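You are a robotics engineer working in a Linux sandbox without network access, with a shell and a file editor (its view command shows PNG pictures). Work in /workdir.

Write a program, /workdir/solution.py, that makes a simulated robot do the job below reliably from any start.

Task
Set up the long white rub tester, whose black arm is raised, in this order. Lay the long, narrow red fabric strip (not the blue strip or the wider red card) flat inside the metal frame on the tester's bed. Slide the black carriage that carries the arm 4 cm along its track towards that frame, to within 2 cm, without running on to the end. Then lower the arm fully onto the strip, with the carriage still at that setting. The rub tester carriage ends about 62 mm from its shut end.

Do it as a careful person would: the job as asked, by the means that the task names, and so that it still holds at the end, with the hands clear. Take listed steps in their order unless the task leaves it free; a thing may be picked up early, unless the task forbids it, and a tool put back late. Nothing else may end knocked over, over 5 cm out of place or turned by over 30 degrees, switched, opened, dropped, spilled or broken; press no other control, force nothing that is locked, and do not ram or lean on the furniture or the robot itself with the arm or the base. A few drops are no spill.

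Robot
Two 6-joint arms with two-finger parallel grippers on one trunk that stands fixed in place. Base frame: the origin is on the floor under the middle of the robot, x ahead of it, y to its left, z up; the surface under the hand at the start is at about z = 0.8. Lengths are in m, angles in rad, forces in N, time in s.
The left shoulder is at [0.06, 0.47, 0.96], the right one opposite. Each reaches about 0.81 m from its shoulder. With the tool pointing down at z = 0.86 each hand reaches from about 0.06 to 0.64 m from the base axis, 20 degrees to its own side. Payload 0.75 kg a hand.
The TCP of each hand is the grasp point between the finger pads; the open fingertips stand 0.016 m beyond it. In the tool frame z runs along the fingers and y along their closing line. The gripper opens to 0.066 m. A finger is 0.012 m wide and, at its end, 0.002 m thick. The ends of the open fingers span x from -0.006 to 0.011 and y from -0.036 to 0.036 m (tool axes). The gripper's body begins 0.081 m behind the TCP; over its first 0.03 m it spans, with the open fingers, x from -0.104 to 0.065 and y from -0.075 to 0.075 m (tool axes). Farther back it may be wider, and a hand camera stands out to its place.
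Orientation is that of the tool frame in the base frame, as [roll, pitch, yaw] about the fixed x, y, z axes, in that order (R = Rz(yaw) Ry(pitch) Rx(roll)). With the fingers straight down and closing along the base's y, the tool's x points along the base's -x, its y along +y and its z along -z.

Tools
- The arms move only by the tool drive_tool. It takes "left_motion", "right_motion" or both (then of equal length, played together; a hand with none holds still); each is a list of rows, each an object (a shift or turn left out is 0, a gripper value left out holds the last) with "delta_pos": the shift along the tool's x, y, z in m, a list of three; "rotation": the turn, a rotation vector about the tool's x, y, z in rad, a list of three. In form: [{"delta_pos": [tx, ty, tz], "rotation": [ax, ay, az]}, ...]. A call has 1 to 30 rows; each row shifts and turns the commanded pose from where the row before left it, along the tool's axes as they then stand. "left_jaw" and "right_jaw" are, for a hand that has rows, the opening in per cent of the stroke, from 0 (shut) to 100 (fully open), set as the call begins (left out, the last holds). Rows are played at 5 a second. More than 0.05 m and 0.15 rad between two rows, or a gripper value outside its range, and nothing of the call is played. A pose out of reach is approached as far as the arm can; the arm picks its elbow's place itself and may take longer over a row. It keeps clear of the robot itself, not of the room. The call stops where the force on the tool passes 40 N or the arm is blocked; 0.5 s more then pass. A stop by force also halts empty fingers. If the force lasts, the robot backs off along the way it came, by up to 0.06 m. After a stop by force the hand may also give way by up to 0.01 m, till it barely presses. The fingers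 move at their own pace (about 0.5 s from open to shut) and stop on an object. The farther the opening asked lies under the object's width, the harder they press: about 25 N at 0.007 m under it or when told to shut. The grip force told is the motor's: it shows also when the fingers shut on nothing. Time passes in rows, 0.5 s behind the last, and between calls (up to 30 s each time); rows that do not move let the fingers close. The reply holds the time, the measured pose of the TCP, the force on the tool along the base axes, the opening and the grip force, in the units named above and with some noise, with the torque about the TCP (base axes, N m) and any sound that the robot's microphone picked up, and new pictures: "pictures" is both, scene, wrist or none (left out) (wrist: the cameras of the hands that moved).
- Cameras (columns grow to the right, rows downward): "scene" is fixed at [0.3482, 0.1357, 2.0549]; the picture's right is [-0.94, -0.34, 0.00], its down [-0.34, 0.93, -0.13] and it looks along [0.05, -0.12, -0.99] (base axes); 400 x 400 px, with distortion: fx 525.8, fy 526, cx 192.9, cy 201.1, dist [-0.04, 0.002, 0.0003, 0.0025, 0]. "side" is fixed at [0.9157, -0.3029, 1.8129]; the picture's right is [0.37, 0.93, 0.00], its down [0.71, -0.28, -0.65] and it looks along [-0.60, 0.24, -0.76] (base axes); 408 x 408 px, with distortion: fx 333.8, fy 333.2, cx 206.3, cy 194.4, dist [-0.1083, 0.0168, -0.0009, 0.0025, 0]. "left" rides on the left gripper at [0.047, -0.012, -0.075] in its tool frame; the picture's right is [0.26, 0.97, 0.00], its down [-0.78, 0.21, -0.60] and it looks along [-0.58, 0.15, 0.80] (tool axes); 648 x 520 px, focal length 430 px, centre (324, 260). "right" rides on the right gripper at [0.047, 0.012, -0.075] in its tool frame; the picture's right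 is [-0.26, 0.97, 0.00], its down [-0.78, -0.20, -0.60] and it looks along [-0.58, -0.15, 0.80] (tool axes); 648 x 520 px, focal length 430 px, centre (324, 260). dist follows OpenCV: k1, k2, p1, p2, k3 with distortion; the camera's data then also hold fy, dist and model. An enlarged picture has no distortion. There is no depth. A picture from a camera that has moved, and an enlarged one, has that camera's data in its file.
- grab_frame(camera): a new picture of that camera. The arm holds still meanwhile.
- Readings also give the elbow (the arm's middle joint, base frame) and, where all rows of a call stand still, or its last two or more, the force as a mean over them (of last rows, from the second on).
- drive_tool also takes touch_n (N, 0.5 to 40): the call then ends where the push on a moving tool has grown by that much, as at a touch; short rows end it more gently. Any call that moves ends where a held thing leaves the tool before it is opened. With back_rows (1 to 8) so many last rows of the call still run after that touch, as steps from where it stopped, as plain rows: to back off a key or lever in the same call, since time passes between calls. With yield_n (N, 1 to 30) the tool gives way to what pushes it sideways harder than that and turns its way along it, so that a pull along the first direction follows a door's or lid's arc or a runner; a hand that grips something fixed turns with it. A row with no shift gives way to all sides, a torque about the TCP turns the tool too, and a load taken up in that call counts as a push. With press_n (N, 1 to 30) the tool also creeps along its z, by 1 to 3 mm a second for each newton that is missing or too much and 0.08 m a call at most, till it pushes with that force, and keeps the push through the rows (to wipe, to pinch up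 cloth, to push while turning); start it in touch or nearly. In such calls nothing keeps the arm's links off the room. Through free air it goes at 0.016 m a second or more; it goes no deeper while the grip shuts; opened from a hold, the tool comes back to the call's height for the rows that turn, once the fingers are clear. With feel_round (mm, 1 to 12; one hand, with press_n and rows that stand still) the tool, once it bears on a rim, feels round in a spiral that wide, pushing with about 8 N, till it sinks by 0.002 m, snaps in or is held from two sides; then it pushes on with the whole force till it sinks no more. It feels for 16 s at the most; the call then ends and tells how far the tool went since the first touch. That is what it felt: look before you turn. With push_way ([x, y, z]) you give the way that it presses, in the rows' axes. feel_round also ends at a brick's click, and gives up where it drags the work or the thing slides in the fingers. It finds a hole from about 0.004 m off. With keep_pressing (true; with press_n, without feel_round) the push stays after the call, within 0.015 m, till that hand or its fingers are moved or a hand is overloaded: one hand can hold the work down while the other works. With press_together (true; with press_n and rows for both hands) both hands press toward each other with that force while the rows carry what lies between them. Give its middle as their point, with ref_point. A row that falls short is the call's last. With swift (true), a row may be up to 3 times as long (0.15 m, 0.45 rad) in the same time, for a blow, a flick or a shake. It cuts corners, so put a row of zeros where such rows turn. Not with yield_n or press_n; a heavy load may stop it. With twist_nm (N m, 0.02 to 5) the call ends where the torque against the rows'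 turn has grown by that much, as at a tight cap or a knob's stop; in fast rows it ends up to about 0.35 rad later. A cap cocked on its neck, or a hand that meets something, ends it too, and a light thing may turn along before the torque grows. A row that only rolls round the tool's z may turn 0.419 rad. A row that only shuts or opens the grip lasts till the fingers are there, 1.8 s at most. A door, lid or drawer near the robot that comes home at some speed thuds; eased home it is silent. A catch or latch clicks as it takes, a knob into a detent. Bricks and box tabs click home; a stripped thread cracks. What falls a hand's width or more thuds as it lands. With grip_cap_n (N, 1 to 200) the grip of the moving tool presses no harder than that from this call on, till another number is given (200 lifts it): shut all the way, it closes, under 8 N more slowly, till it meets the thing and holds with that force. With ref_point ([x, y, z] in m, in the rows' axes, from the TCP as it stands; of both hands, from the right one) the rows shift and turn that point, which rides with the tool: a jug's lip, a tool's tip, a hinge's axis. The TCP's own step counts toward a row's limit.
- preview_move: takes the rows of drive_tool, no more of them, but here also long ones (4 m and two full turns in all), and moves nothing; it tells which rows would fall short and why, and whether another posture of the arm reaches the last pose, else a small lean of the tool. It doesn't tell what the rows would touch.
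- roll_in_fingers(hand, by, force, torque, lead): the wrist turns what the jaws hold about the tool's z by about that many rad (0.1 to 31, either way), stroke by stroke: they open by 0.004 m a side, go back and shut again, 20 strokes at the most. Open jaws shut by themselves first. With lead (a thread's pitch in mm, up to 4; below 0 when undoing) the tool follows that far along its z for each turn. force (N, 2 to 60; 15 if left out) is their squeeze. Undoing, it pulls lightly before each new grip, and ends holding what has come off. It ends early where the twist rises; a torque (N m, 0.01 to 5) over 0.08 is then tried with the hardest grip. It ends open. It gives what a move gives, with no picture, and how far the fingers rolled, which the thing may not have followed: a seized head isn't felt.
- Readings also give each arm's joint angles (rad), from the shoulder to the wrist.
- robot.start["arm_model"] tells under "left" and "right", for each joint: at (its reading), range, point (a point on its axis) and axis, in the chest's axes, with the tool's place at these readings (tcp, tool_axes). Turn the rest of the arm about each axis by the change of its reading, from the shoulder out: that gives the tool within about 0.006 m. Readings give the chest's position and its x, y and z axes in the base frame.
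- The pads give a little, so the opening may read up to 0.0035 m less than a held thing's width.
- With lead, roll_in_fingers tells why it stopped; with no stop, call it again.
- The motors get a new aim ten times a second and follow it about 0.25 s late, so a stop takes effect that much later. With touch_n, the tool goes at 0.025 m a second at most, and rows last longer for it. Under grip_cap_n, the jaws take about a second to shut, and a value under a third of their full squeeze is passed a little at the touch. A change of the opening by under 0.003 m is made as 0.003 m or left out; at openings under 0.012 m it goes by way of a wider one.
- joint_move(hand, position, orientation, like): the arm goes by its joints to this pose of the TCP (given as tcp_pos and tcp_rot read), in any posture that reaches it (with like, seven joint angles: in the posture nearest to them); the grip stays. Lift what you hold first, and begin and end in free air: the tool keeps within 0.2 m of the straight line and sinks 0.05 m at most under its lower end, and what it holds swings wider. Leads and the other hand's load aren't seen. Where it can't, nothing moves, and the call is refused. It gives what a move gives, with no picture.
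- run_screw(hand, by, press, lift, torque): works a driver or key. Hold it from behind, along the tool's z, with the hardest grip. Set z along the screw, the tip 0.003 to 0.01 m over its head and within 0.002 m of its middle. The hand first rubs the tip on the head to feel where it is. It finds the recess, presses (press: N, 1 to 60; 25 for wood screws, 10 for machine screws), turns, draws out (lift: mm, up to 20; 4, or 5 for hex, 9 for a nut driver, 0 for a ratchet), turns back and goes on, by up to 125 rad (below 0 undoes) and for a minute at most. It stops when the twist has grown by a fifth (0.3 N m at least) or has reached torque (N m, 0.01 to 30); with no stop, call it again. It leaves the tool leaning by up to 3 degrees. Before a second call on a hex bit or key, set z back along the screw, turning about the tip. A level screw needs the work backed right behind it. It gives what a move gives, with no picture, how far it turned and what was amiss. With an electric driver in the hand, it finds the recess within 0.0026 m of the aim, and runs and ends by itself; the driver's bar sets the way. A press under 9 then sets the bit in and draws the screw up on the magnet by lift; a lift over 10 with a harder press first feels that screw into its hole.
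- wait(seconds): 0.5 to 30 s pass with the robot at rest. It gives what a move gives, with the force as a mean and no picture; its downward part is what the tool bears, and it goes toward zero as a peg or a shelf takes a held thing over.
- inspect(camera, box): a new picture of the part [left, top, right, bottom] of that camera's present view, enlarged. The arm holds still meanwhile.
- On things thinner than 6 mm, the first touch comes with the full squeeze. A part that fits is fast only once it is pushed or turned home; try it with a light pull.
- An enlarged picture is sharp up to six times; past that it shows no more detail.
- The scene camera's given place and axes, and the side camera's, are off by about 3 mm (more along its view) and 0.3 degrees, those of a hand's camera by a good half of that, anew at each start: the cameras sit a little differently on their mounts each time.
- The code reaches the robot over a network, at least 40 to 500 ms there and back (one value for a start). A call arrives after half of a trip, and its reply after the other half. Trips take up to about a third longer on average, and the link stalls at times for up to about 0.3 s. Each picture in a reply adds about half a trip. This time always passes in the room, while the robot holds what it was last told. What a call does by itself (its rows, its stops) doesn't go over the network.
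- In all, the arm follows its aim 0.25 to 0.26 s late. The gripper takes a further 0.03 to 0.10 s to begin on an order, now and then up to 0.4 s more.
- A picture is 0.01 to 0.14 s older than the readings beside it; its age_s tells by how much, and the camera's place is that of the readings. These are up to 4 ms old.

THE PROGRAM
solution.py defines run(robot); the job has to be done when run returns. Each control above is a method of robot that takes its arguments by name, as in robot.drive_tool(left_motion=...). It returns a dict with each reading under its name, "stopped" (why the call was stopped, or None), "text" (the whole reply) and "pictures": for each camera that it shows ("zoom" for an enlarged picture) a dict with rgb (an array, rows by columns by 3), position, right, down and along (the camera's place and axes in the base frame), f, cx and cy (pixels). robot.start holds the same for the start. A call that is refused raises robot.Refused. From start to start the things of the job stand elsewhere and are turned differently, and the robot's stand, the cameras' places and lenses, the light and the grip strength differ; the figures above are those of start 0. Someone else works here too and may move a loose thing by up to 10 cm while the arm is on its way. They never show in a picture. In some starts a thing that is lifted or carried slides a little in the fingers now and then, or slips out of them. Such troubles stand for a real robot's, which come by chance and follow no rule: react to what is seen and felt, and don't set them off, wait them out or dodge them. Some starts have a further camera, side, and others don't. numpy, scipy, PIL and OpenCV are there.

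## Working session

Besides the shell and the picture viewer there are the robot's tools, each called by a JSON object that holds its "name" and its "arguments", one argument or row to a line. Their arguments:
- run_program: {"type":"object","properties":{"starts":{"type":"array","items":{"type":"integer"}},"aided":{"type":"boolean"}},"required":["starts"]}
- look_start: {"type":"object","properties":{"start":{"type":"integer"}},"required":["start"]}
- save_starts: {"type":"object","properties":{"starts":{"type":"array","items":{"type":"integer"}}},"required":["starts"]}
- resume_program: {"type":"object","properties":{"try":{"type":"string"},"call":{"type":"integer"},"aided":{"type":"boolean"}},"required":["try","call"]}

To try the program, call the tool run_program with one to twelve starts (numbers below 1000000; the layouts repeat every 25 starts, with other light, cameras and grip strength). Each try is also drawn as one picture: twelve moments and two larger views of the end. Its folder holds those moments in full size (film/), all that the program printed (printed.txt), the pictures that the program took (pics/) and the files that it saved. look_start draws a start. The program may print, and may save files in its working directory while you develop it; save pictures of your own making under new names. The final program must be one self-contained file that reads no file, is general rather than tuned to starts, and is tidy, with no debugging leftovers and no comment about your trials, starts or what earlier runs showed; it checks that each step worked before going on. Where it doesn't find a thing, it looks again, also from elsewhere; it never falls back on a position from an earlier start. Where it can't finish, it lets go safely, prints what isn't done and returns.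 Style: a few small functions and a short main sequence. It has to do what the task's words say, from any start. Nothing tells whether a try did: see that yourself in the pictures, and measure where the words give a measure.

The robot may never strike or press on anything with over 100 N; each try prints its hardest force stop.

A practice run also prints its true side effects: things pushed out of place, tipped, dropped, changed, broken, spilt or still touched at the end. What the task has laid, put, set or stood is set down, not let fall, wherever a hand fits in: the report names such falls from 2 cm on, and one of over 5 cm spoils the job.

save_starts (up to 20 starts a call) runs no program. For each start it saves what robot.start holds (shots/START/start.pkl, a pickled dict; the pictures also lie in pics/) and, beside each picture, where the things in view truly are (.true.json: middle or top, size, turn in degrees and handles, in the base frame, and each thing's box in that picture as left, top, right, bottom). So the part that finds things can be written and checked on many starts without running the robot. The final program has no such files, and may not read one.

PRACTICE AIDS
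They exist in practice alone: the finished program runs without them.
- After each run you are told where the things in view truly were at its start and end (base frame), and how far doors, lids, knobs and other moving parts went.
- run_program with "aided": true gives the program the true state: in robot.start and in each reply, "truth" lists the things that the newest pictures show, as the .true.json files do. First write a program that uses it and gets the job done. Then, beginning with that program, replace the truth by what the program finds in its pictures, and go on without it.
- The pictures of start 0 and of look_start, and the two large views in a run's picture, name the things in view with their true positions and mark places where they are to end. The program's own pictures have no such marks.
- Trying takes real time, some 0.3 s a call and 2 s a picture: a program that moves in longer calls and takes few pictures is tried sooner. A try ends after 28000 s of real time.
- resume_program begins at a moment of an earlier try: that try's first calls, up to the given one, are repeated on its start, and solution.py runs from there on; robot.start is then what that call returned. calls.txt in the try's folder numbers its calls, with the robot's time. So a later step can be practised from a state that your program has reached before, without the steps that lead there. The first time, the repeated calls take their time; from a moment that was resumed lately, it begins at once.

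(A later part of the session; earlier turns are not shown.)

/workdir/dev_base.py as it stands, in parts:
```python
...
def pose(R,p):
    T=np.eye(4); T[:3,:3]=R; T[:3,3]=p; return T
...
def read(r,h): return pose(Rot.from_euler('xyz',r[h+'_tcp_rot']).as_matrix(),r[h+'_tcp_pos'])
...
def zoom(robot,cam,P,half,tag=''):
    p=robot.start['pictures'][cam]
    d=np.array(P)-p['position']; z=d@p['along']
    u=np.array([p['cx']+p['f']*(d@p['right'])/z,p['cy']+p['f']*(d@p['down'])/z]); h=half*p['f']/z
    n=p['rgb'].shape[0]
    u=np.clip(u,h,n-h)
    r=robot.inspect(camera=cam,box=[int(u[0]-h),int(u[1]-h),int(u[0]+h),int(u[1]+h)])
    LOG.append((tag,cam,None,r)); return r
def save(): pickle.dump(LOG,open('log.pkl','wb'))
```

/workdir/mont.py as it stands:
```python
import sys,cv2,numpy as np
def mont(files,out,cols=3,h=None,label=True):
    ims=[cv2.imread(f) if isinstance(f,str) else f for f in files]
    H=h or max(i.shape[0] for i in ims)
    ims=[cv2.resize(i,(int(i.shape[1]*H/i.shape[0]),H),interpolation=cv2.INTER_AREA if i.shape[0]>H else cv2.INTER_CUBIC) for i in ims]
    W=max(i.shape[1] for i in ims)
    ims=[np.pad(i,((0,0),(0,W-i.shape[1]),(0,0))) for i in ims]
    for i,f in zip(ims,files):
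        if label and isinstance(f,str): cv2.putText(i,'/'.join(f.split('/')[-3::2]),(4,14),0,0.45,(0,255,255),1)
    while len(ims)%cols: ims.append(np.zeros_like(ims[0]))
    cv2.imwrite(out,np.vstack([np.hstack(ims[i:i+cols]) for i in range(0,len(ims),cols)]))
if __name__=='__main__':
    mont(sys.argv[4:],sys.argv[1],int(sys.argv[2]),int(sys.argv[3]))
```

View /workdir/v/a.png

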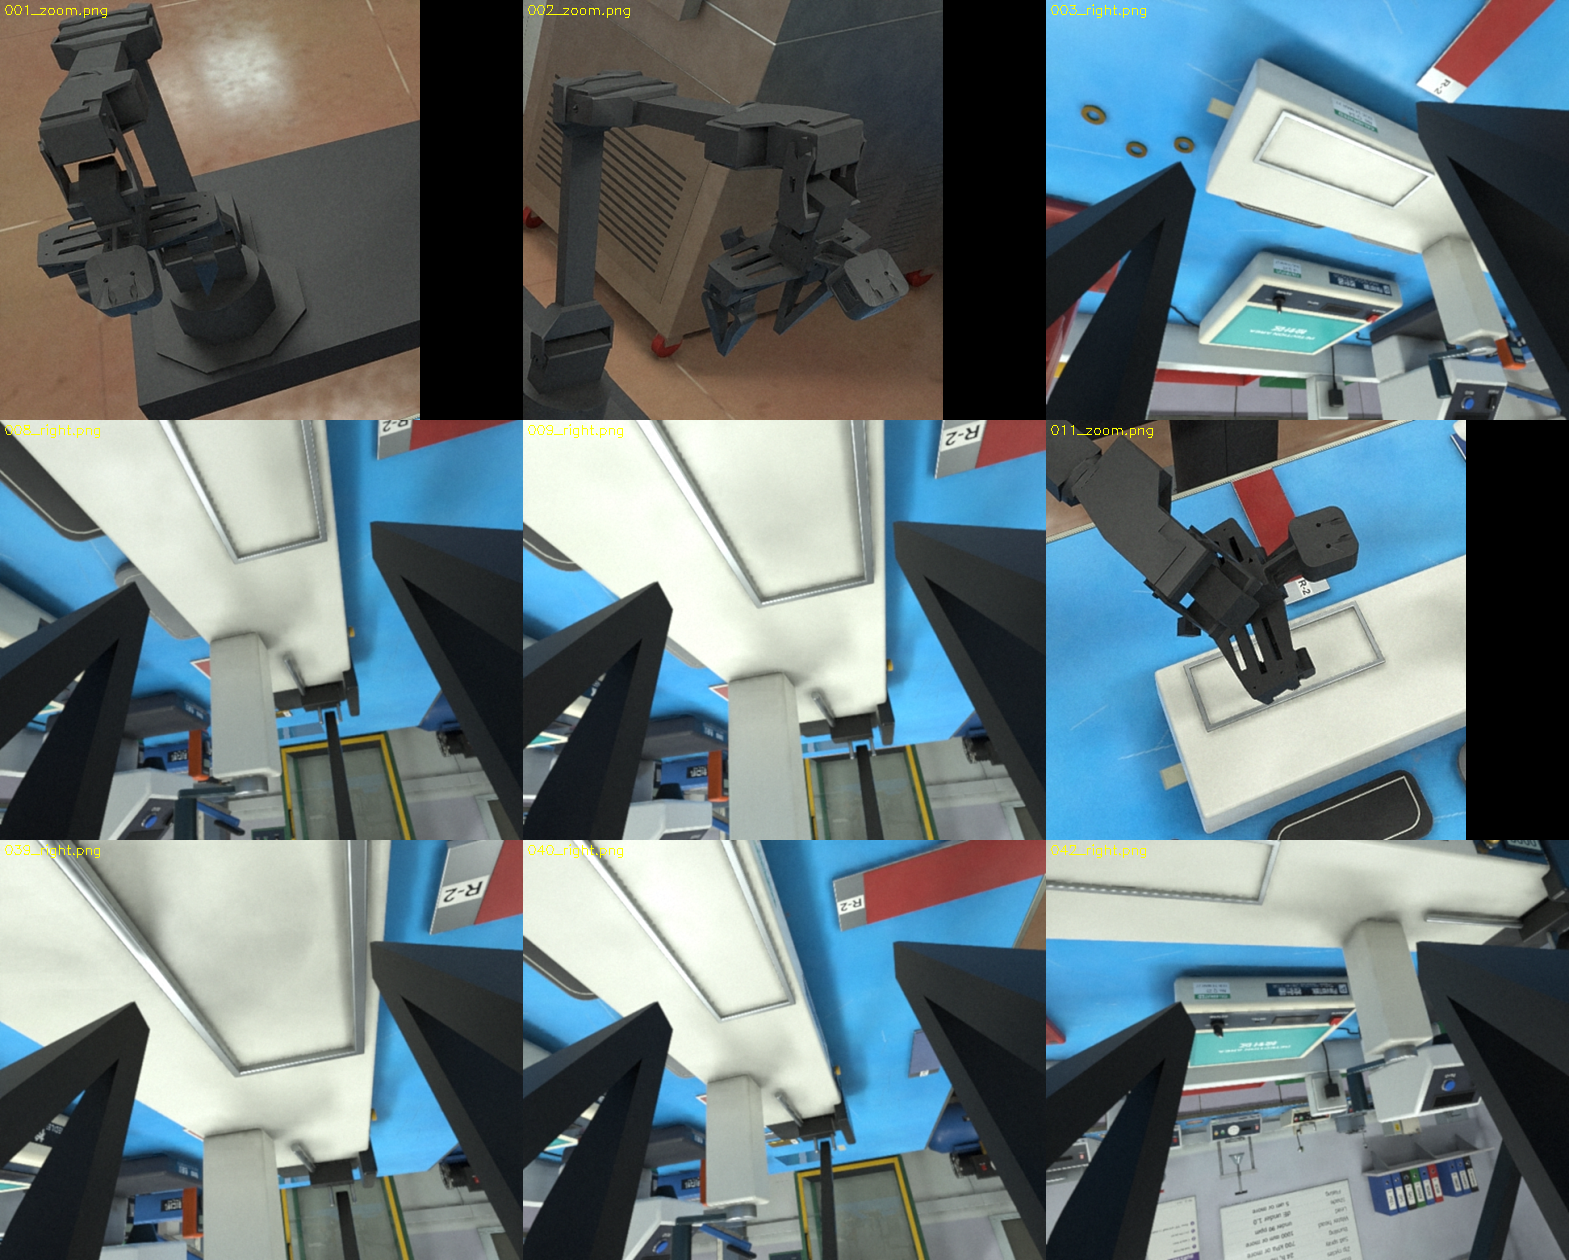

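View /workdir/v/b.png

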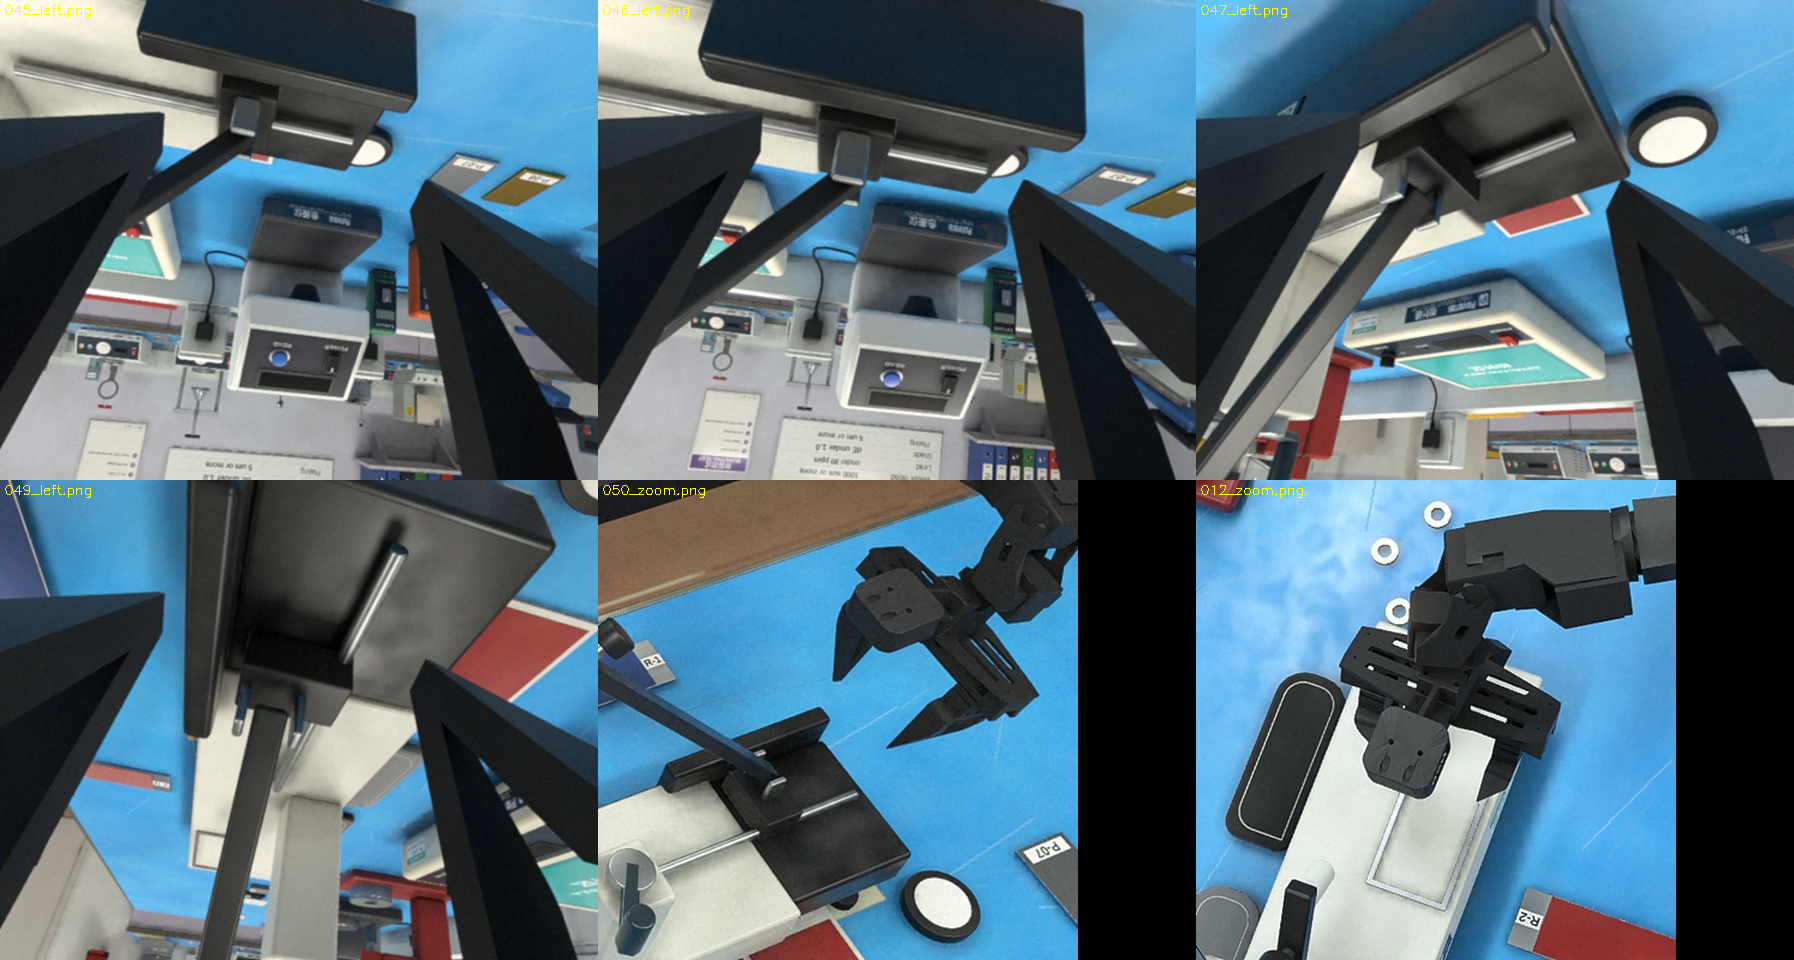

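```bash
cd /workdir; cat > kin.py <<'E'
class Chain:
    def __init__(s,start,h):
        m=start['arm_model'][h]; k=[0,1,3,4,5,6]
        base=np.array(start['chest position']); A=np.array(start['chest axes']).T
        s.k=k
        s.at=np.array(m['at'])[k]; s.lim=np.array(m['range'])[k]
        s.pt=np.array(m['point'])[k]@A.T+base; s.ax=np.array(m['axis'])[k]@A.T
        s.ax/=np.linalg.norm(s.ax,axis=1)[:,None]
        s.home=pose(Rot.from_matrix(A@np.array(m['tool_axes']).T).as_matrix(),A@m['tcp']+base)
    def fk(s,q,jac=False):
        T=np.eye(4); ax=[];pt=[]
        for i in range(6):
            ax.append(T[:3,:3]@s.ax[i]); pt.append(T[:3,:3]@s.pt[i]+T[:3,3])
            R=cv2.Rodrigues(s.ax[i]*(q[i]-s.at[i]))[0]
            T=T@pose(R,s.pt[i]-R@s.pt[i])
        T=T@s.home
        if not jac: return T
        ax=np.array(ax)
        return T,np.vstack([np.cross(ax,T[:3,3]-np.array(pt)).T,ax.T])
    def ik(s,T,q):
        q=np.array(q,float)
        for _ in range(60):
            F,J=s.fk(q,True)
            e=np.r_[T[:3,3]-F[:3,3],cv2.Rodrigues(T[:3,:3]@F[:3,:3].T)[0].ravel()]
            if np.abs(e).max()<1e-6: return q
            d=J.T@np.linalg.solve(J@J.T+1e-5*np.eye(6),e)
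            q=np.clip(q+d*min(1,0.4/np.abs(d).max()),*s.lim.T)
        return None
    def joints(s,r,h): return np.array(r[h+'_joint angles'])[s.k]
E
cat > an1.py <<'E'
exec(open('dev_base.py').read()); exec(open('kin.py').read())
import sys
st=pickle.load(open('shots/0/start.pkl','rb'))
log=pickle.load(open(sys.argv[1]+'/log.pkl','rb'))
C={h:Chain(st,h) for h in('left','right')}
for tag,h,T,r in log:
    if T is None: continue
    q=C[h].joints(r,h); qc=C[h].ik(T,q); qm=C[h].ik(read(r,h),q)
    print(h[0],'qc',np.round(np.degrees(qc),2),'err',np.round(np.degrees(qm-qc),2),'fk',np.round(np.degrees(qm-q),2))
E
python3 an1.py runs/005_start0
```

```text
r qc [ 26.82   0.66  92.46   4.84  72.7  -19.08] err [ 0.14 -0.13  0.33 -0.84  0.43  0.74] fk [ 0.09 -0.04 -0.03 -0.13  0.02  0.05]
r qc [ 26.82   0.66  92.46   4.84  72.7  -19.08] err [ 0.13  0.05  0.19 -0.7   0.25  0.58] fk [-0.03  0.03  0.06  0.01 -0.04 -0.  ]
r qc [ 26.82   0.66  92.46   4.84  72.7  -19.08] err [ 0.14  0.1   0.09 -0.7   0.3   0.59] fk [-0.02  0.08 -0.04  0.01  0.    0.02]
r qc [ 26.82   0.66  92.46   4.84  72.7  -19.08] err [ 0.14  0.13  0.   -0.68  0.3   0.59] fk [-0.02 -0.01 -0.01  0.03  0.12  0.01]
r qc [ 24.73  40.39  47.49  22.78  81.79 -66.54] err [ 0.22 -0.42  1.07 -0.7  -0.23  0.32] fk [ 0.02 -0.02 -0.02 -0.04 -0.03 -0.04]
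r qc [ 27.1   44.31  51.83  23.09  73.27 -67.6 ] err [-0.12 -0.16 -0.6  -0.71  0.66  0.38] fk [-0.01  0.03  0.   -0.02 -0.1   0.1 ]
r qc [ 27.05  44.57  51.35  23.07  73.49 -67.56] err [-0.05 -0.   -0.23 -0.67  0.56  0.29] fk [ 0.01  0.05 -0.1  -0.    0.14  0.06]
r qc [ 27.    44.82  50.87  23.06  73.71 -67.52] err [ 0.01  0.29 -0.27 -0.61  0.41  0.23] fk [ 0.02  0.13 -0.1  -0.07  0.1   0.04]
r qc [ 26.96  45.09  50.39  23.04  73.93 -67.47] err [ 0.06  0.06  0.13 -0.6   0.24  0.21] fk [ 0.03  0.06 -0.07 -0.07  0.09  0.06]
r qc [ 26.86  45.62  49.4   23.    74.39 -67.37] err [ 0.16  0.04  0.1  -0.52  0.16  0.14] fk [ 0.03 -0.06 -0.   -0.04 -0.05 -0.03]
r qc [ 26.77  46.16  48.39  22.97  74.86 -67.27] err [ 0.15  0.18  0.03 -0.45  0.25 -0.03] fk [ 0.05  0.05 -0.05  0.    0.1  -0.09]
r qc [ 26.86  45.62  49.4   23.    74.39 -67.37] err [ 0.07  0.82 -1.   -0.56  0.74  0.19] fk [ 0.06  0.15 -0.18 -0.07  0.13  0.02]
r qc [ 26.96  45.09  50.39  23.04  73.93 -67.47] err [-0.04  1.21 -0.88 -0.55  0.62  0.21] fk [ 0.04  0.    0.   -0.03  0.07  0.07]
r qc [ 27.05  44.57  51.35  23.07  73.49 -67.56] err [-0.11  1.69 -0.98 -0.61  0.62  0.24] fk [ 0.07  0.07 -0.05 -0.06  0.02  0.  ]
r qc [ 27.14  44.06  52.29  23.11  73.05 -67.65] err [-0.08  2.08 -0.71 -0.66  0.45  0.37] fk [ 0.07 -0.04  0.07 -0.07 -0.12  0.04]
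r qc [ 27.33  44.32  51.81  23.05  73.19 -67.38] err [-0.15  1.95 -0.52 -0.56  0.61  0.04] fk [-0.04  0.09 -0.21 -0.03  0.17 -0.02]
r qc [ 27.51  44.58  51.32  22.99  73.32 -67.11] err [-0.14  1.61  0.09 -0.52  0.36 -0.06] fk [-0.01  0.07 -0.09 -0.05  0.05  0.04]
r qc [ 27.7   44.85  50.83  22.93  73.46 -66.84] err [-0.19  1.33  0.18 -0.45  0.29  0.05] fk [ 0.    0.   -0.1  -0.04  0.07  0.01]
r qc [ 27.51  44.58  51.32  22.99  73.32 -67.11] err [ 0.02  1.62 -0.47 -0.51  0.44  0.34] fk [ 0.03  0.07 -0.14 -0.04  0.08  0.03]
r qc [ 27.33  44.32  51.81  23.05  73.19 -67.38] err [ 0.17  1.83 -0.93 -0.6   0.54  0.48] fk [-0.    0.03 -0.11 -0.07  0.05  0.02]
r qc [ 27.14  44.06  52.29  23.11  73.05 -67.65] err [ 0.2   2.03 -0.81 -0.68  0.59  0.42] fk [ 0.07 -0.04 -0.02 -0.09  0.02  0.1 ]
r qc [ 27.14  43.99  52.02  23.07  73.36 -67.51] err [ 0.16  2.07 -0.35 -0.57  0.26  0.18] fk [ 0.04  0.05 -0.01 -0.02 -0.01 -0.01]
r qc [ 27.14  43.94  51.75  23.03  73.67 -67.37] err [ 0.13  2.07 -0.01 -0.53 -0.07  0.05] fk [-0.   -0.    0.05 -0.02 -0.08  0.  ]
r qc [ 27.14  43.88  51.47  22.99  73.98 -67.24] err [ 0.13  2.07  0.26 -0.57 -0.17 -0.04] fk [-0.   -0.05  0.04 -0.09  0.01  0.05]
r qc [ 27.14  43.94  51.75  23.03  73.67 -67.37] err [ 0.11  2.04 -0.15 -0.57  0.35  0.11] fk [ 0.04 -0.03 -0.03 -0.06 -0.    0.06]
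r qc [ 27.14  43.99  52.02  23.07  73.36 -67.51] err [ 0.08  1.97 -0.49 -0.53  0.62  0.12] fk [ 0.01  0.07 -0.08  0.02 -0.04 -0.07]
r qc [ 27.14  44.06  52.29  23.11  73.05 -67.65] err [ 0.09  1.91 -0.85 -0.63  0.89  0.36] fk [ 0.01  0.07 -0.18 -0.04  0.15  0.04]
r qc [ 27.1   45.54  55.34  23.74  68.92 -69.6 ] err [ 0.11  0.39 -1.39 -0.75  0.94  0.43] fk [-0.01  0.15 -0.14  0.01  0.19  0.05]
r qc [ 22.88  24.56  70.62  23.64  75.81 -71.21] err [ 0.15  2.24 -0.51 -0.39 -0.15  0.22] fk [ 0.06 -0.02  0.04 -0.08  0.08  0.  ]
r qc [ 50.87   7.48  91.47 -19.01  44.61  30.02] err [-0.08  1.8   0.37 -0.21 -0.21 -0.14] fk [-0.03 -0.01  0.05 -0.14  0.    0.09]
r qc [ 17.6  -15.39 100.05   6.89  82.06 -27.6 ] err [ 0.16  0.94  0.84 -0.43 -0.53  0.01] fk [-0.06  0.05 -0.01  0.04  0.05  0.02]
l qc [ 34.64  -5.47 113.18 -22.07  49.09  45.73] err [ 0.12 -0.63 -0.39  0.24  0.91 -0.26] fk [-0.02 -0.03 -0.03  0.06 -0.03 -0.14]
l qc [ 32.2    3.71 116.69 -33.49  33.6   56.11] err [ 0.36 -0.85 -0.26  0.28  1.11 -0.2 ] fk [-0.04 -0.06 -0.05  0.19 -0.01 -0.18]
l qc [  7.53   7.32  99.91  18.5   53.95 -45.98] err [ 0.2  -0.2   0.52 -0.25 -0.29  0.24] fk [ 0.05  0.01 -0.07 -0.02 -0.02  0.03]
l qc [  3.    28.55  71.82  25.38  79.34 -91.76] err [ 0.23 -0.22  0.44 -0.4  -0.46  0.47] fk [ 0.02  0.03 -0.05 -0.   -0.01  0.1 ]
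```

```bash
cd /workdir/runs/005_start0/pics; python3 ../../../mont.py ../../../v/a.png 2 780 039_right.png 003_right.png 009_right.png 040_right.png
```

```text
(no output)
```

View /workdir/v/a.png

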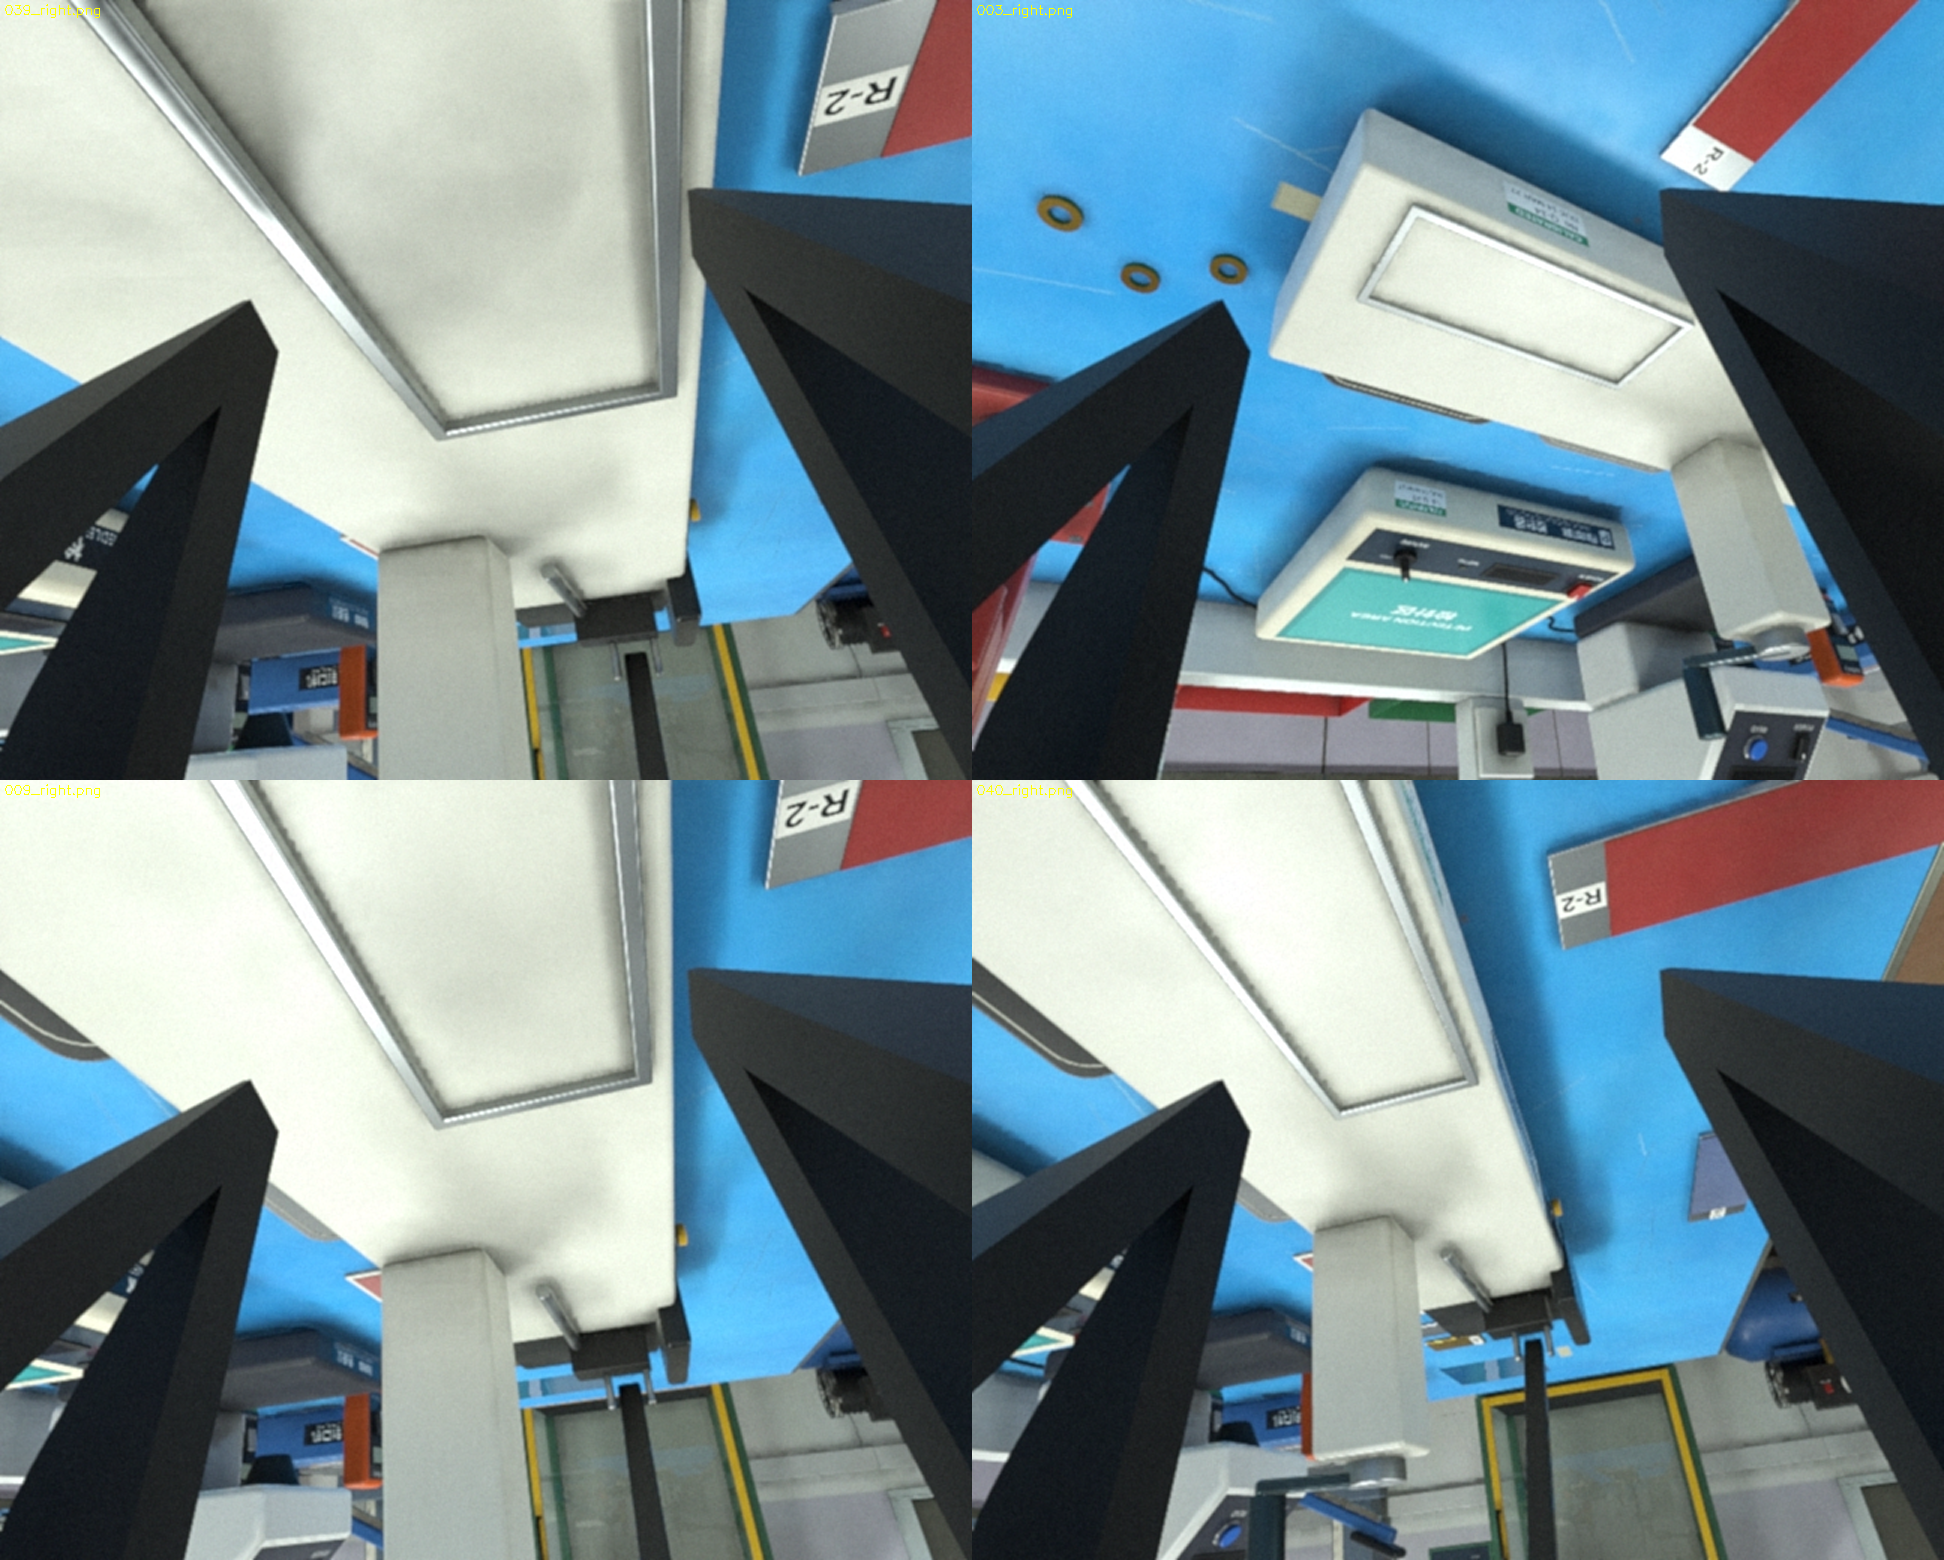

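```bash
cd /workdir; cat > exp.py <<'E'
def run(robot):
    tr=robot.start['truth']
    tr=tr['things'] if isinstance(tr,dict) else tr
    bed=[t for t in tr if t['name']=='rub tester bed'][0]['top']
    dy=bed[1]+0.135
    s=[t for t in tr if t['name']=='rub specimen'][0]['centre']
    for cam in ('scene','side'):
        if cam not in robot.start['pictures']: continue
        for tag,P,h in (('frame',[0.56,-0.135+dy,0.862],0.125),('car',[0.57,0.28+dy,0.88],0.11),('tip',[0.55,0.08+dy,1.14],0.09),('mid',[0.58,0.08+dy,0.9],0.14),('strip',s,0.11)):
            zoom(robot,cam,P,h,tag)
    save()
E
cat dev_base.py exp.py > solution.py
```

```text
(no output)
```

{"name": "run_program", "arguments": {
  "starts": [1,3,8,12,14,16,17,21],
  "aided": true
}}

```text
start 1: the program ran to its end; ended at 3 s after 10 calls; force stops 0; side effects: none; picture: runs/006_start1/film.png
truly, at the start (base frame, m): rub specimen middle [0.352, -0.139, 0.803], turned -79.0 degrees; rub tester bed top [0.55, -0.135, 0.862], turned -90.0 degrees; rub tester carriage middle [0.558, 0.271, 0.878], slid to 0.0216 (shut 0.0, open 0.102); rub tester arm middle [0.55, 0.132, 1.066], turned to 49.2 degrees (shut -1.0, open 50.0)
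truly, at the end (base frame, m): rub specimen middle [0.352, -0.139, 0.803], turned -79.0 degrees; rub tester bed top [0.55, -0.135, 0.862], turned -90.0 degrees; rub tester carriage middle [0.558, 0.271, 0.878], slid to 0.0216 (shut 0.0, open 0.102); rub tester arm middle [0.55, 0.132, 1.066], turned to 49.2 degrees (shut -1.0, open 50.0)
truly, parts that move: rub tester carriage slides from 0 (shut) to 102 (open) mm: 21.6 at the start, 21.6 to 21.6 on the way, 21.6 at the end; rub tester arm turns from -1 (shut) to 50 (open) degrees: 49.2 at the start, 49.2 to 49.2 on the way, 49.2 at the end

start 3: the program ran to its end; ended at 4 s after 10 calls; force stops 0; side effects: none; picture: runs/006_start3/film.png
truly, at the start (base frame, m): rub specimen middle [0.378, -0.199, 0.803], turned -165.0 degrees; rub tester bed top [0.55, -0.135, 0.862], turned -90.0 degrees; rub tester carriage middle [0.558, 0.271, 0.878], slid to 0.0216 (shut 0.0, open 0.102); rub tester arm middle [0.55, 0.132, 1.066], turned to 49.2 degrees (shut -1.0, open 50.0)
truly, at the end (base frame, m): rub specimen middle [0.378, -0.199, 0.803], turned -165.0 degrees; rub tester bed top [0.55, -0.135, 0.862], turned -90.0 degrees; rub tester carriage middle [0.558, 0.271, 0.878], slid to 0.0216 (shut 0.0, open 0.102); rub tester arm middle [0.55, 0.132, 1.066], turned to 49.2 degrees (shut -1.0, open 50.0)
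truly, parts that move: rub tester carriage slides from 0 (shut) to 102 (open) mm: 21.6 at the start, 21.6 to 21.6 on the way, 21.6 at the end; rub tester arm turns from -1 (shut) to 50 (open) degrees: 49.2 at the start, 49.2 to 49.2 on the way, 49.2 at the end

start 8: the program ran to its end; ended at 6 s after 10 calls; force stops 0; side effects: none; picture: runs/006_start8/film.png
truly, at the start (base frame, m): rub specimen middle [0.36, -0.059, 0.803], turned 46.0 degrees; rub tester bed top [0.55, -0.135, 0.862], turned -90.0 degrees; rub tester carriage middle [0.558, 0.271, 0.878], slid to 0.0216 (shut 0.0, open 0.102); rub tester arm middle [0.55, 0.132, 1.066], turned to 49.2 degrees (shut -1.0, open 50.0)
truly, at the end (base frame, m): rub specimen middle [0.36, -0.059, 0.803], turned 46.0 degrees; rub tester bed top [0.55, -0.135, 0.862], turned -90.0 degrees; rub tester carriage middle [0.558, 0.271, 0.878], slid to 0.0216 (shut 0.0, open 0.102); rub tester arm middle [0.55, 0.132, 1.066], turned to 49.2 degrees (shut -1.0, open 50.0)
truly, parts that move: rub tester carriage slides from 0 (shut) to 102 (open) mm: 21.6 at the start, 21.6 to 21.6 on the way, 21.6 at the end; rub tester arm turns from -1 (shut) to 50 (open) degrees: 49.2 at the start, 49.2 to 49.2 on the way, 49.2 at the end

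start 12: the program ran to its end; ended at 1 s after 10 calls; force stops 0; side effects: none; picture: runs/006_start12/film.png
truly, at the start (base frame, m): rub specimen middle [0.414, 0.06, 0.803], turned 47.0 degrees; rub tester bed top [0.55, -0.085, 0.862], turned -90.0 degrees; rub tester carriage middle [0.558, 0.321, 0.878], slid to 0.0216 (shut 0.0, open 0.102); rub tester arm middle [0.55, 0.182, 1.066], turned to 49.2 degrees (shut -1.0, open 50.0); rub specimen middle [0.37, 0.358, 0.803], turned 90.0 degrees
truly, at the end (base frame, m): rub specimen middle [0.414, 0.06, 0.803], turned 47.0 degrees; rub tester bed top [0.55, -0.085, 0.862], turned -90.0 degrees; rub tester carriage middle [0.558, 0.321, 0.878], slid to 0.0216 (shut 0.0, open 0.102); rub tester arm middle [0.55, 0.182, 1.066], turned to 49.2 degrees (shut -1.0, open 50.0); rub specimen middle [0.37, 0.358, 0.803], turned 90.0 degrees
truly, parts that move: rub tester carriage slides from 0 (shut) to 102 (open) mm: 21.6 at the start, 21.6 to 21.6 on the way, 21.6 at the end; rub tester arm turns from -1 (shut) to 50 (open) degrees: 49.2 at the start, 49.2 to 49.2 on the way, 49.2 at the end

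start 14: the program ran to its end; ended at 6 s after 10 calls; force stops 0; side effects: none; picture: runs/006_start14/film.png
truly, at the start (base frame, m): rub specimen middle [0.414, -0.12, 0.803], turned 47.0 degrees; rub tester bed top [0.55, -0.135, 0.862], turned -90.0 degrees; rub tester carriage middle [0.558, 0.271, 0.878], slid to 0.0216 (shut 0.0, open 0.102); rub tester arm middle [0.55, 0.132, 1.066], turned to 49.2 degrees (shut -1.0, open 50.0); rub specimen middle [0.37, 0.236, 0.803], turned 90.0 degrees
truly, at the end (base frame, m): rub specimen middle [0.414, -0.12, 0.803], turned 47.0 degrees; rub tester bed top [0.55, -0.135, 0.862], turned -90.0 degrees; rub tester carriage middle [0.558, 0.271, 0.878], slid to 0.0216 (shut 0.0, open 0.102); rub tester arm middle [0.55, 0.132, 1.066], turned to 49.2 degrees (shut -1.0, open 50.0); rub specimen middle [0.37, 0.236, 0.803], turned 90.0 degrees
truly, parts that move: rub tester carriage slides from 0 (shut) to 102 (open) mm: 21.6 at the start, 21.6 to 21.6 on the way, 21.6 at the end; rub tester arm turns from -1 (shut) to 50 (open) degrees: 49.2 at the start, 49.2 to 49.2 on the way, 49.2 at the end

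start 16: the program ran to its end; ended at 2 s after 10 calls; force stops 0; side effects: none; picture: runs/006_start16/film.png
truly, at the start (base frame, m): rub specimen middle [0.401, -0.249, 0.803], turned -104.0 degrees; rub tester bed top [0.55, -0.135, 0.862], turned -90.0 degrees; rub tester carriage middle [0.558, 0.271, 0.878], slid to 0.0216 (shut 0.0, open 0.102); rub tester arm middle [0.55, 0.132, 1.066], turned to 49.2 degrees (shut -1.0, open 50.0)
truly, at the end (base frame, m): rub specimen middle [0.401, -0.249, 0.803], turned -104.0 degrees; rub tester bed top [0.55, -0.135, 0.862], turned -90.0 degrees; rub tester carriage middle [0.558, 0.271, 0.878], slid to 0.0216 (shut 0.0, open 0.102); rub tester arm middle [0.55, 0.132, 1.066], turned to 49.2 degrees (shut -1.0, open 50.0)
truly, parts that move: rub tester carriage slides from 0 (shut) to 102 (open) mm: 21.6 at the start, 21.6 to 21.6 on the way, 21.6 at the end; rub tester arm turns from -1 (shut) to 50 (open) degrees: 49.2 at the start, 49.2 to 49.2 on the way, 49.2 at the end

start 17: the program ran to its end; ended at 4 s after 10 calls; force stops 0; side effects: none; picture: runs/006_start17/film.png
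truly, at the start (base frame, m): rub specimen middle [0.36, -0.093, 0.803], turned -124.0 degrees; rub tester bed top [0.55, -0.135, 0.862], turned -90.0 degrees; rub tester carriage middle [0.558, 0.271, 0.878], slid to 0.0216 (shut 0.0, open 0.102); rub tester arm middle [0.55, 0.132, 1.066], turned to 49.2 degrees (shut -1.0, open 50.0)
truly, at the end (base frame, m): rub specimen middle [0.36, -0.093, 0.803], turned -124.0 degrees; rub tester bed top [0.55, -0.135, 0.862], turned -90.0 degrees; rub tester carriage middle [0.558, 0.271, 0.878], slid to 0.0216 (shut 0.0, open 0.102); rub tester arm middle [0.55, 0.132, 1.066], turned to 49.2 degrees (shut -1.0, open 50.0)
truly, parts that move: rub tester carriage slides from 0 (shut) to 102 (open) mm: 21.6 at the start, 21.6 to 21.6 on the way, 21.6 at the end; rub tester arm turns from -1 (shut) to 50 (open) degrees: 49.2 at the start, 49.2 to 49.2 on the way, 49.2 at the end

start 21: the program ran to its end; ended at 4 s after 10 calls; force stops 0; side effects: none; picture: runs/006_start21/film.png
truly, at the start (base frame, m): rub specimen middle [0.409, -0.234, 0.803], turned 90.0 degrees; rub tester bed top [0.55, -0.135, 0.862], turned -90.0 degrees; rub tester carriage middle [0.558, 0.271, 0.878], slid to 0.0216 (shut 0.0, open 0.102); rub tester arm middle [0.55, 0.132, 1.066], turned to 49.2 degrees (shut -1.0, open 50.0)
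truly, at the end (base frame, m): rub specimen middle [0.409, -0.234, 0.803], turned 90.0 degrees; rub tester bed top [0.55, -0.135, 0.862], turned -90.0 degrees; rub tester carriage middle [0.558, 0.271, 0.878], slid to 0.0216 (shut 0.0, open 0.102); rub tester arm middle [0.55, 0.132, 1.066], turned to 49.2 degrees (shut -1.0, open 50.0)
truly, parts that move: rub tester carriage slides from 0 (shut) to 102 (open) mm: 21.6 at the start, 21.6 to 21.6 on the way, 21.6 at the end; rub tester arm turns from -1 (shut) to 50 (open) degrees: 49.2 at the start, 49.2 to 49.2 on the way, 49.2 at the end
```

```bash
cd /workdir; python3 mont.py v/a.png 4 400 runs/006_start*/pics/001_zoom.png runs/006_start*/pics/006_zoom.png; python3 mont.py v/b.png 4 400 runs/006_start*/pics/002_zoom.png runs/006_start*/pics/007_zoom.png
```

```text
(no output)
```

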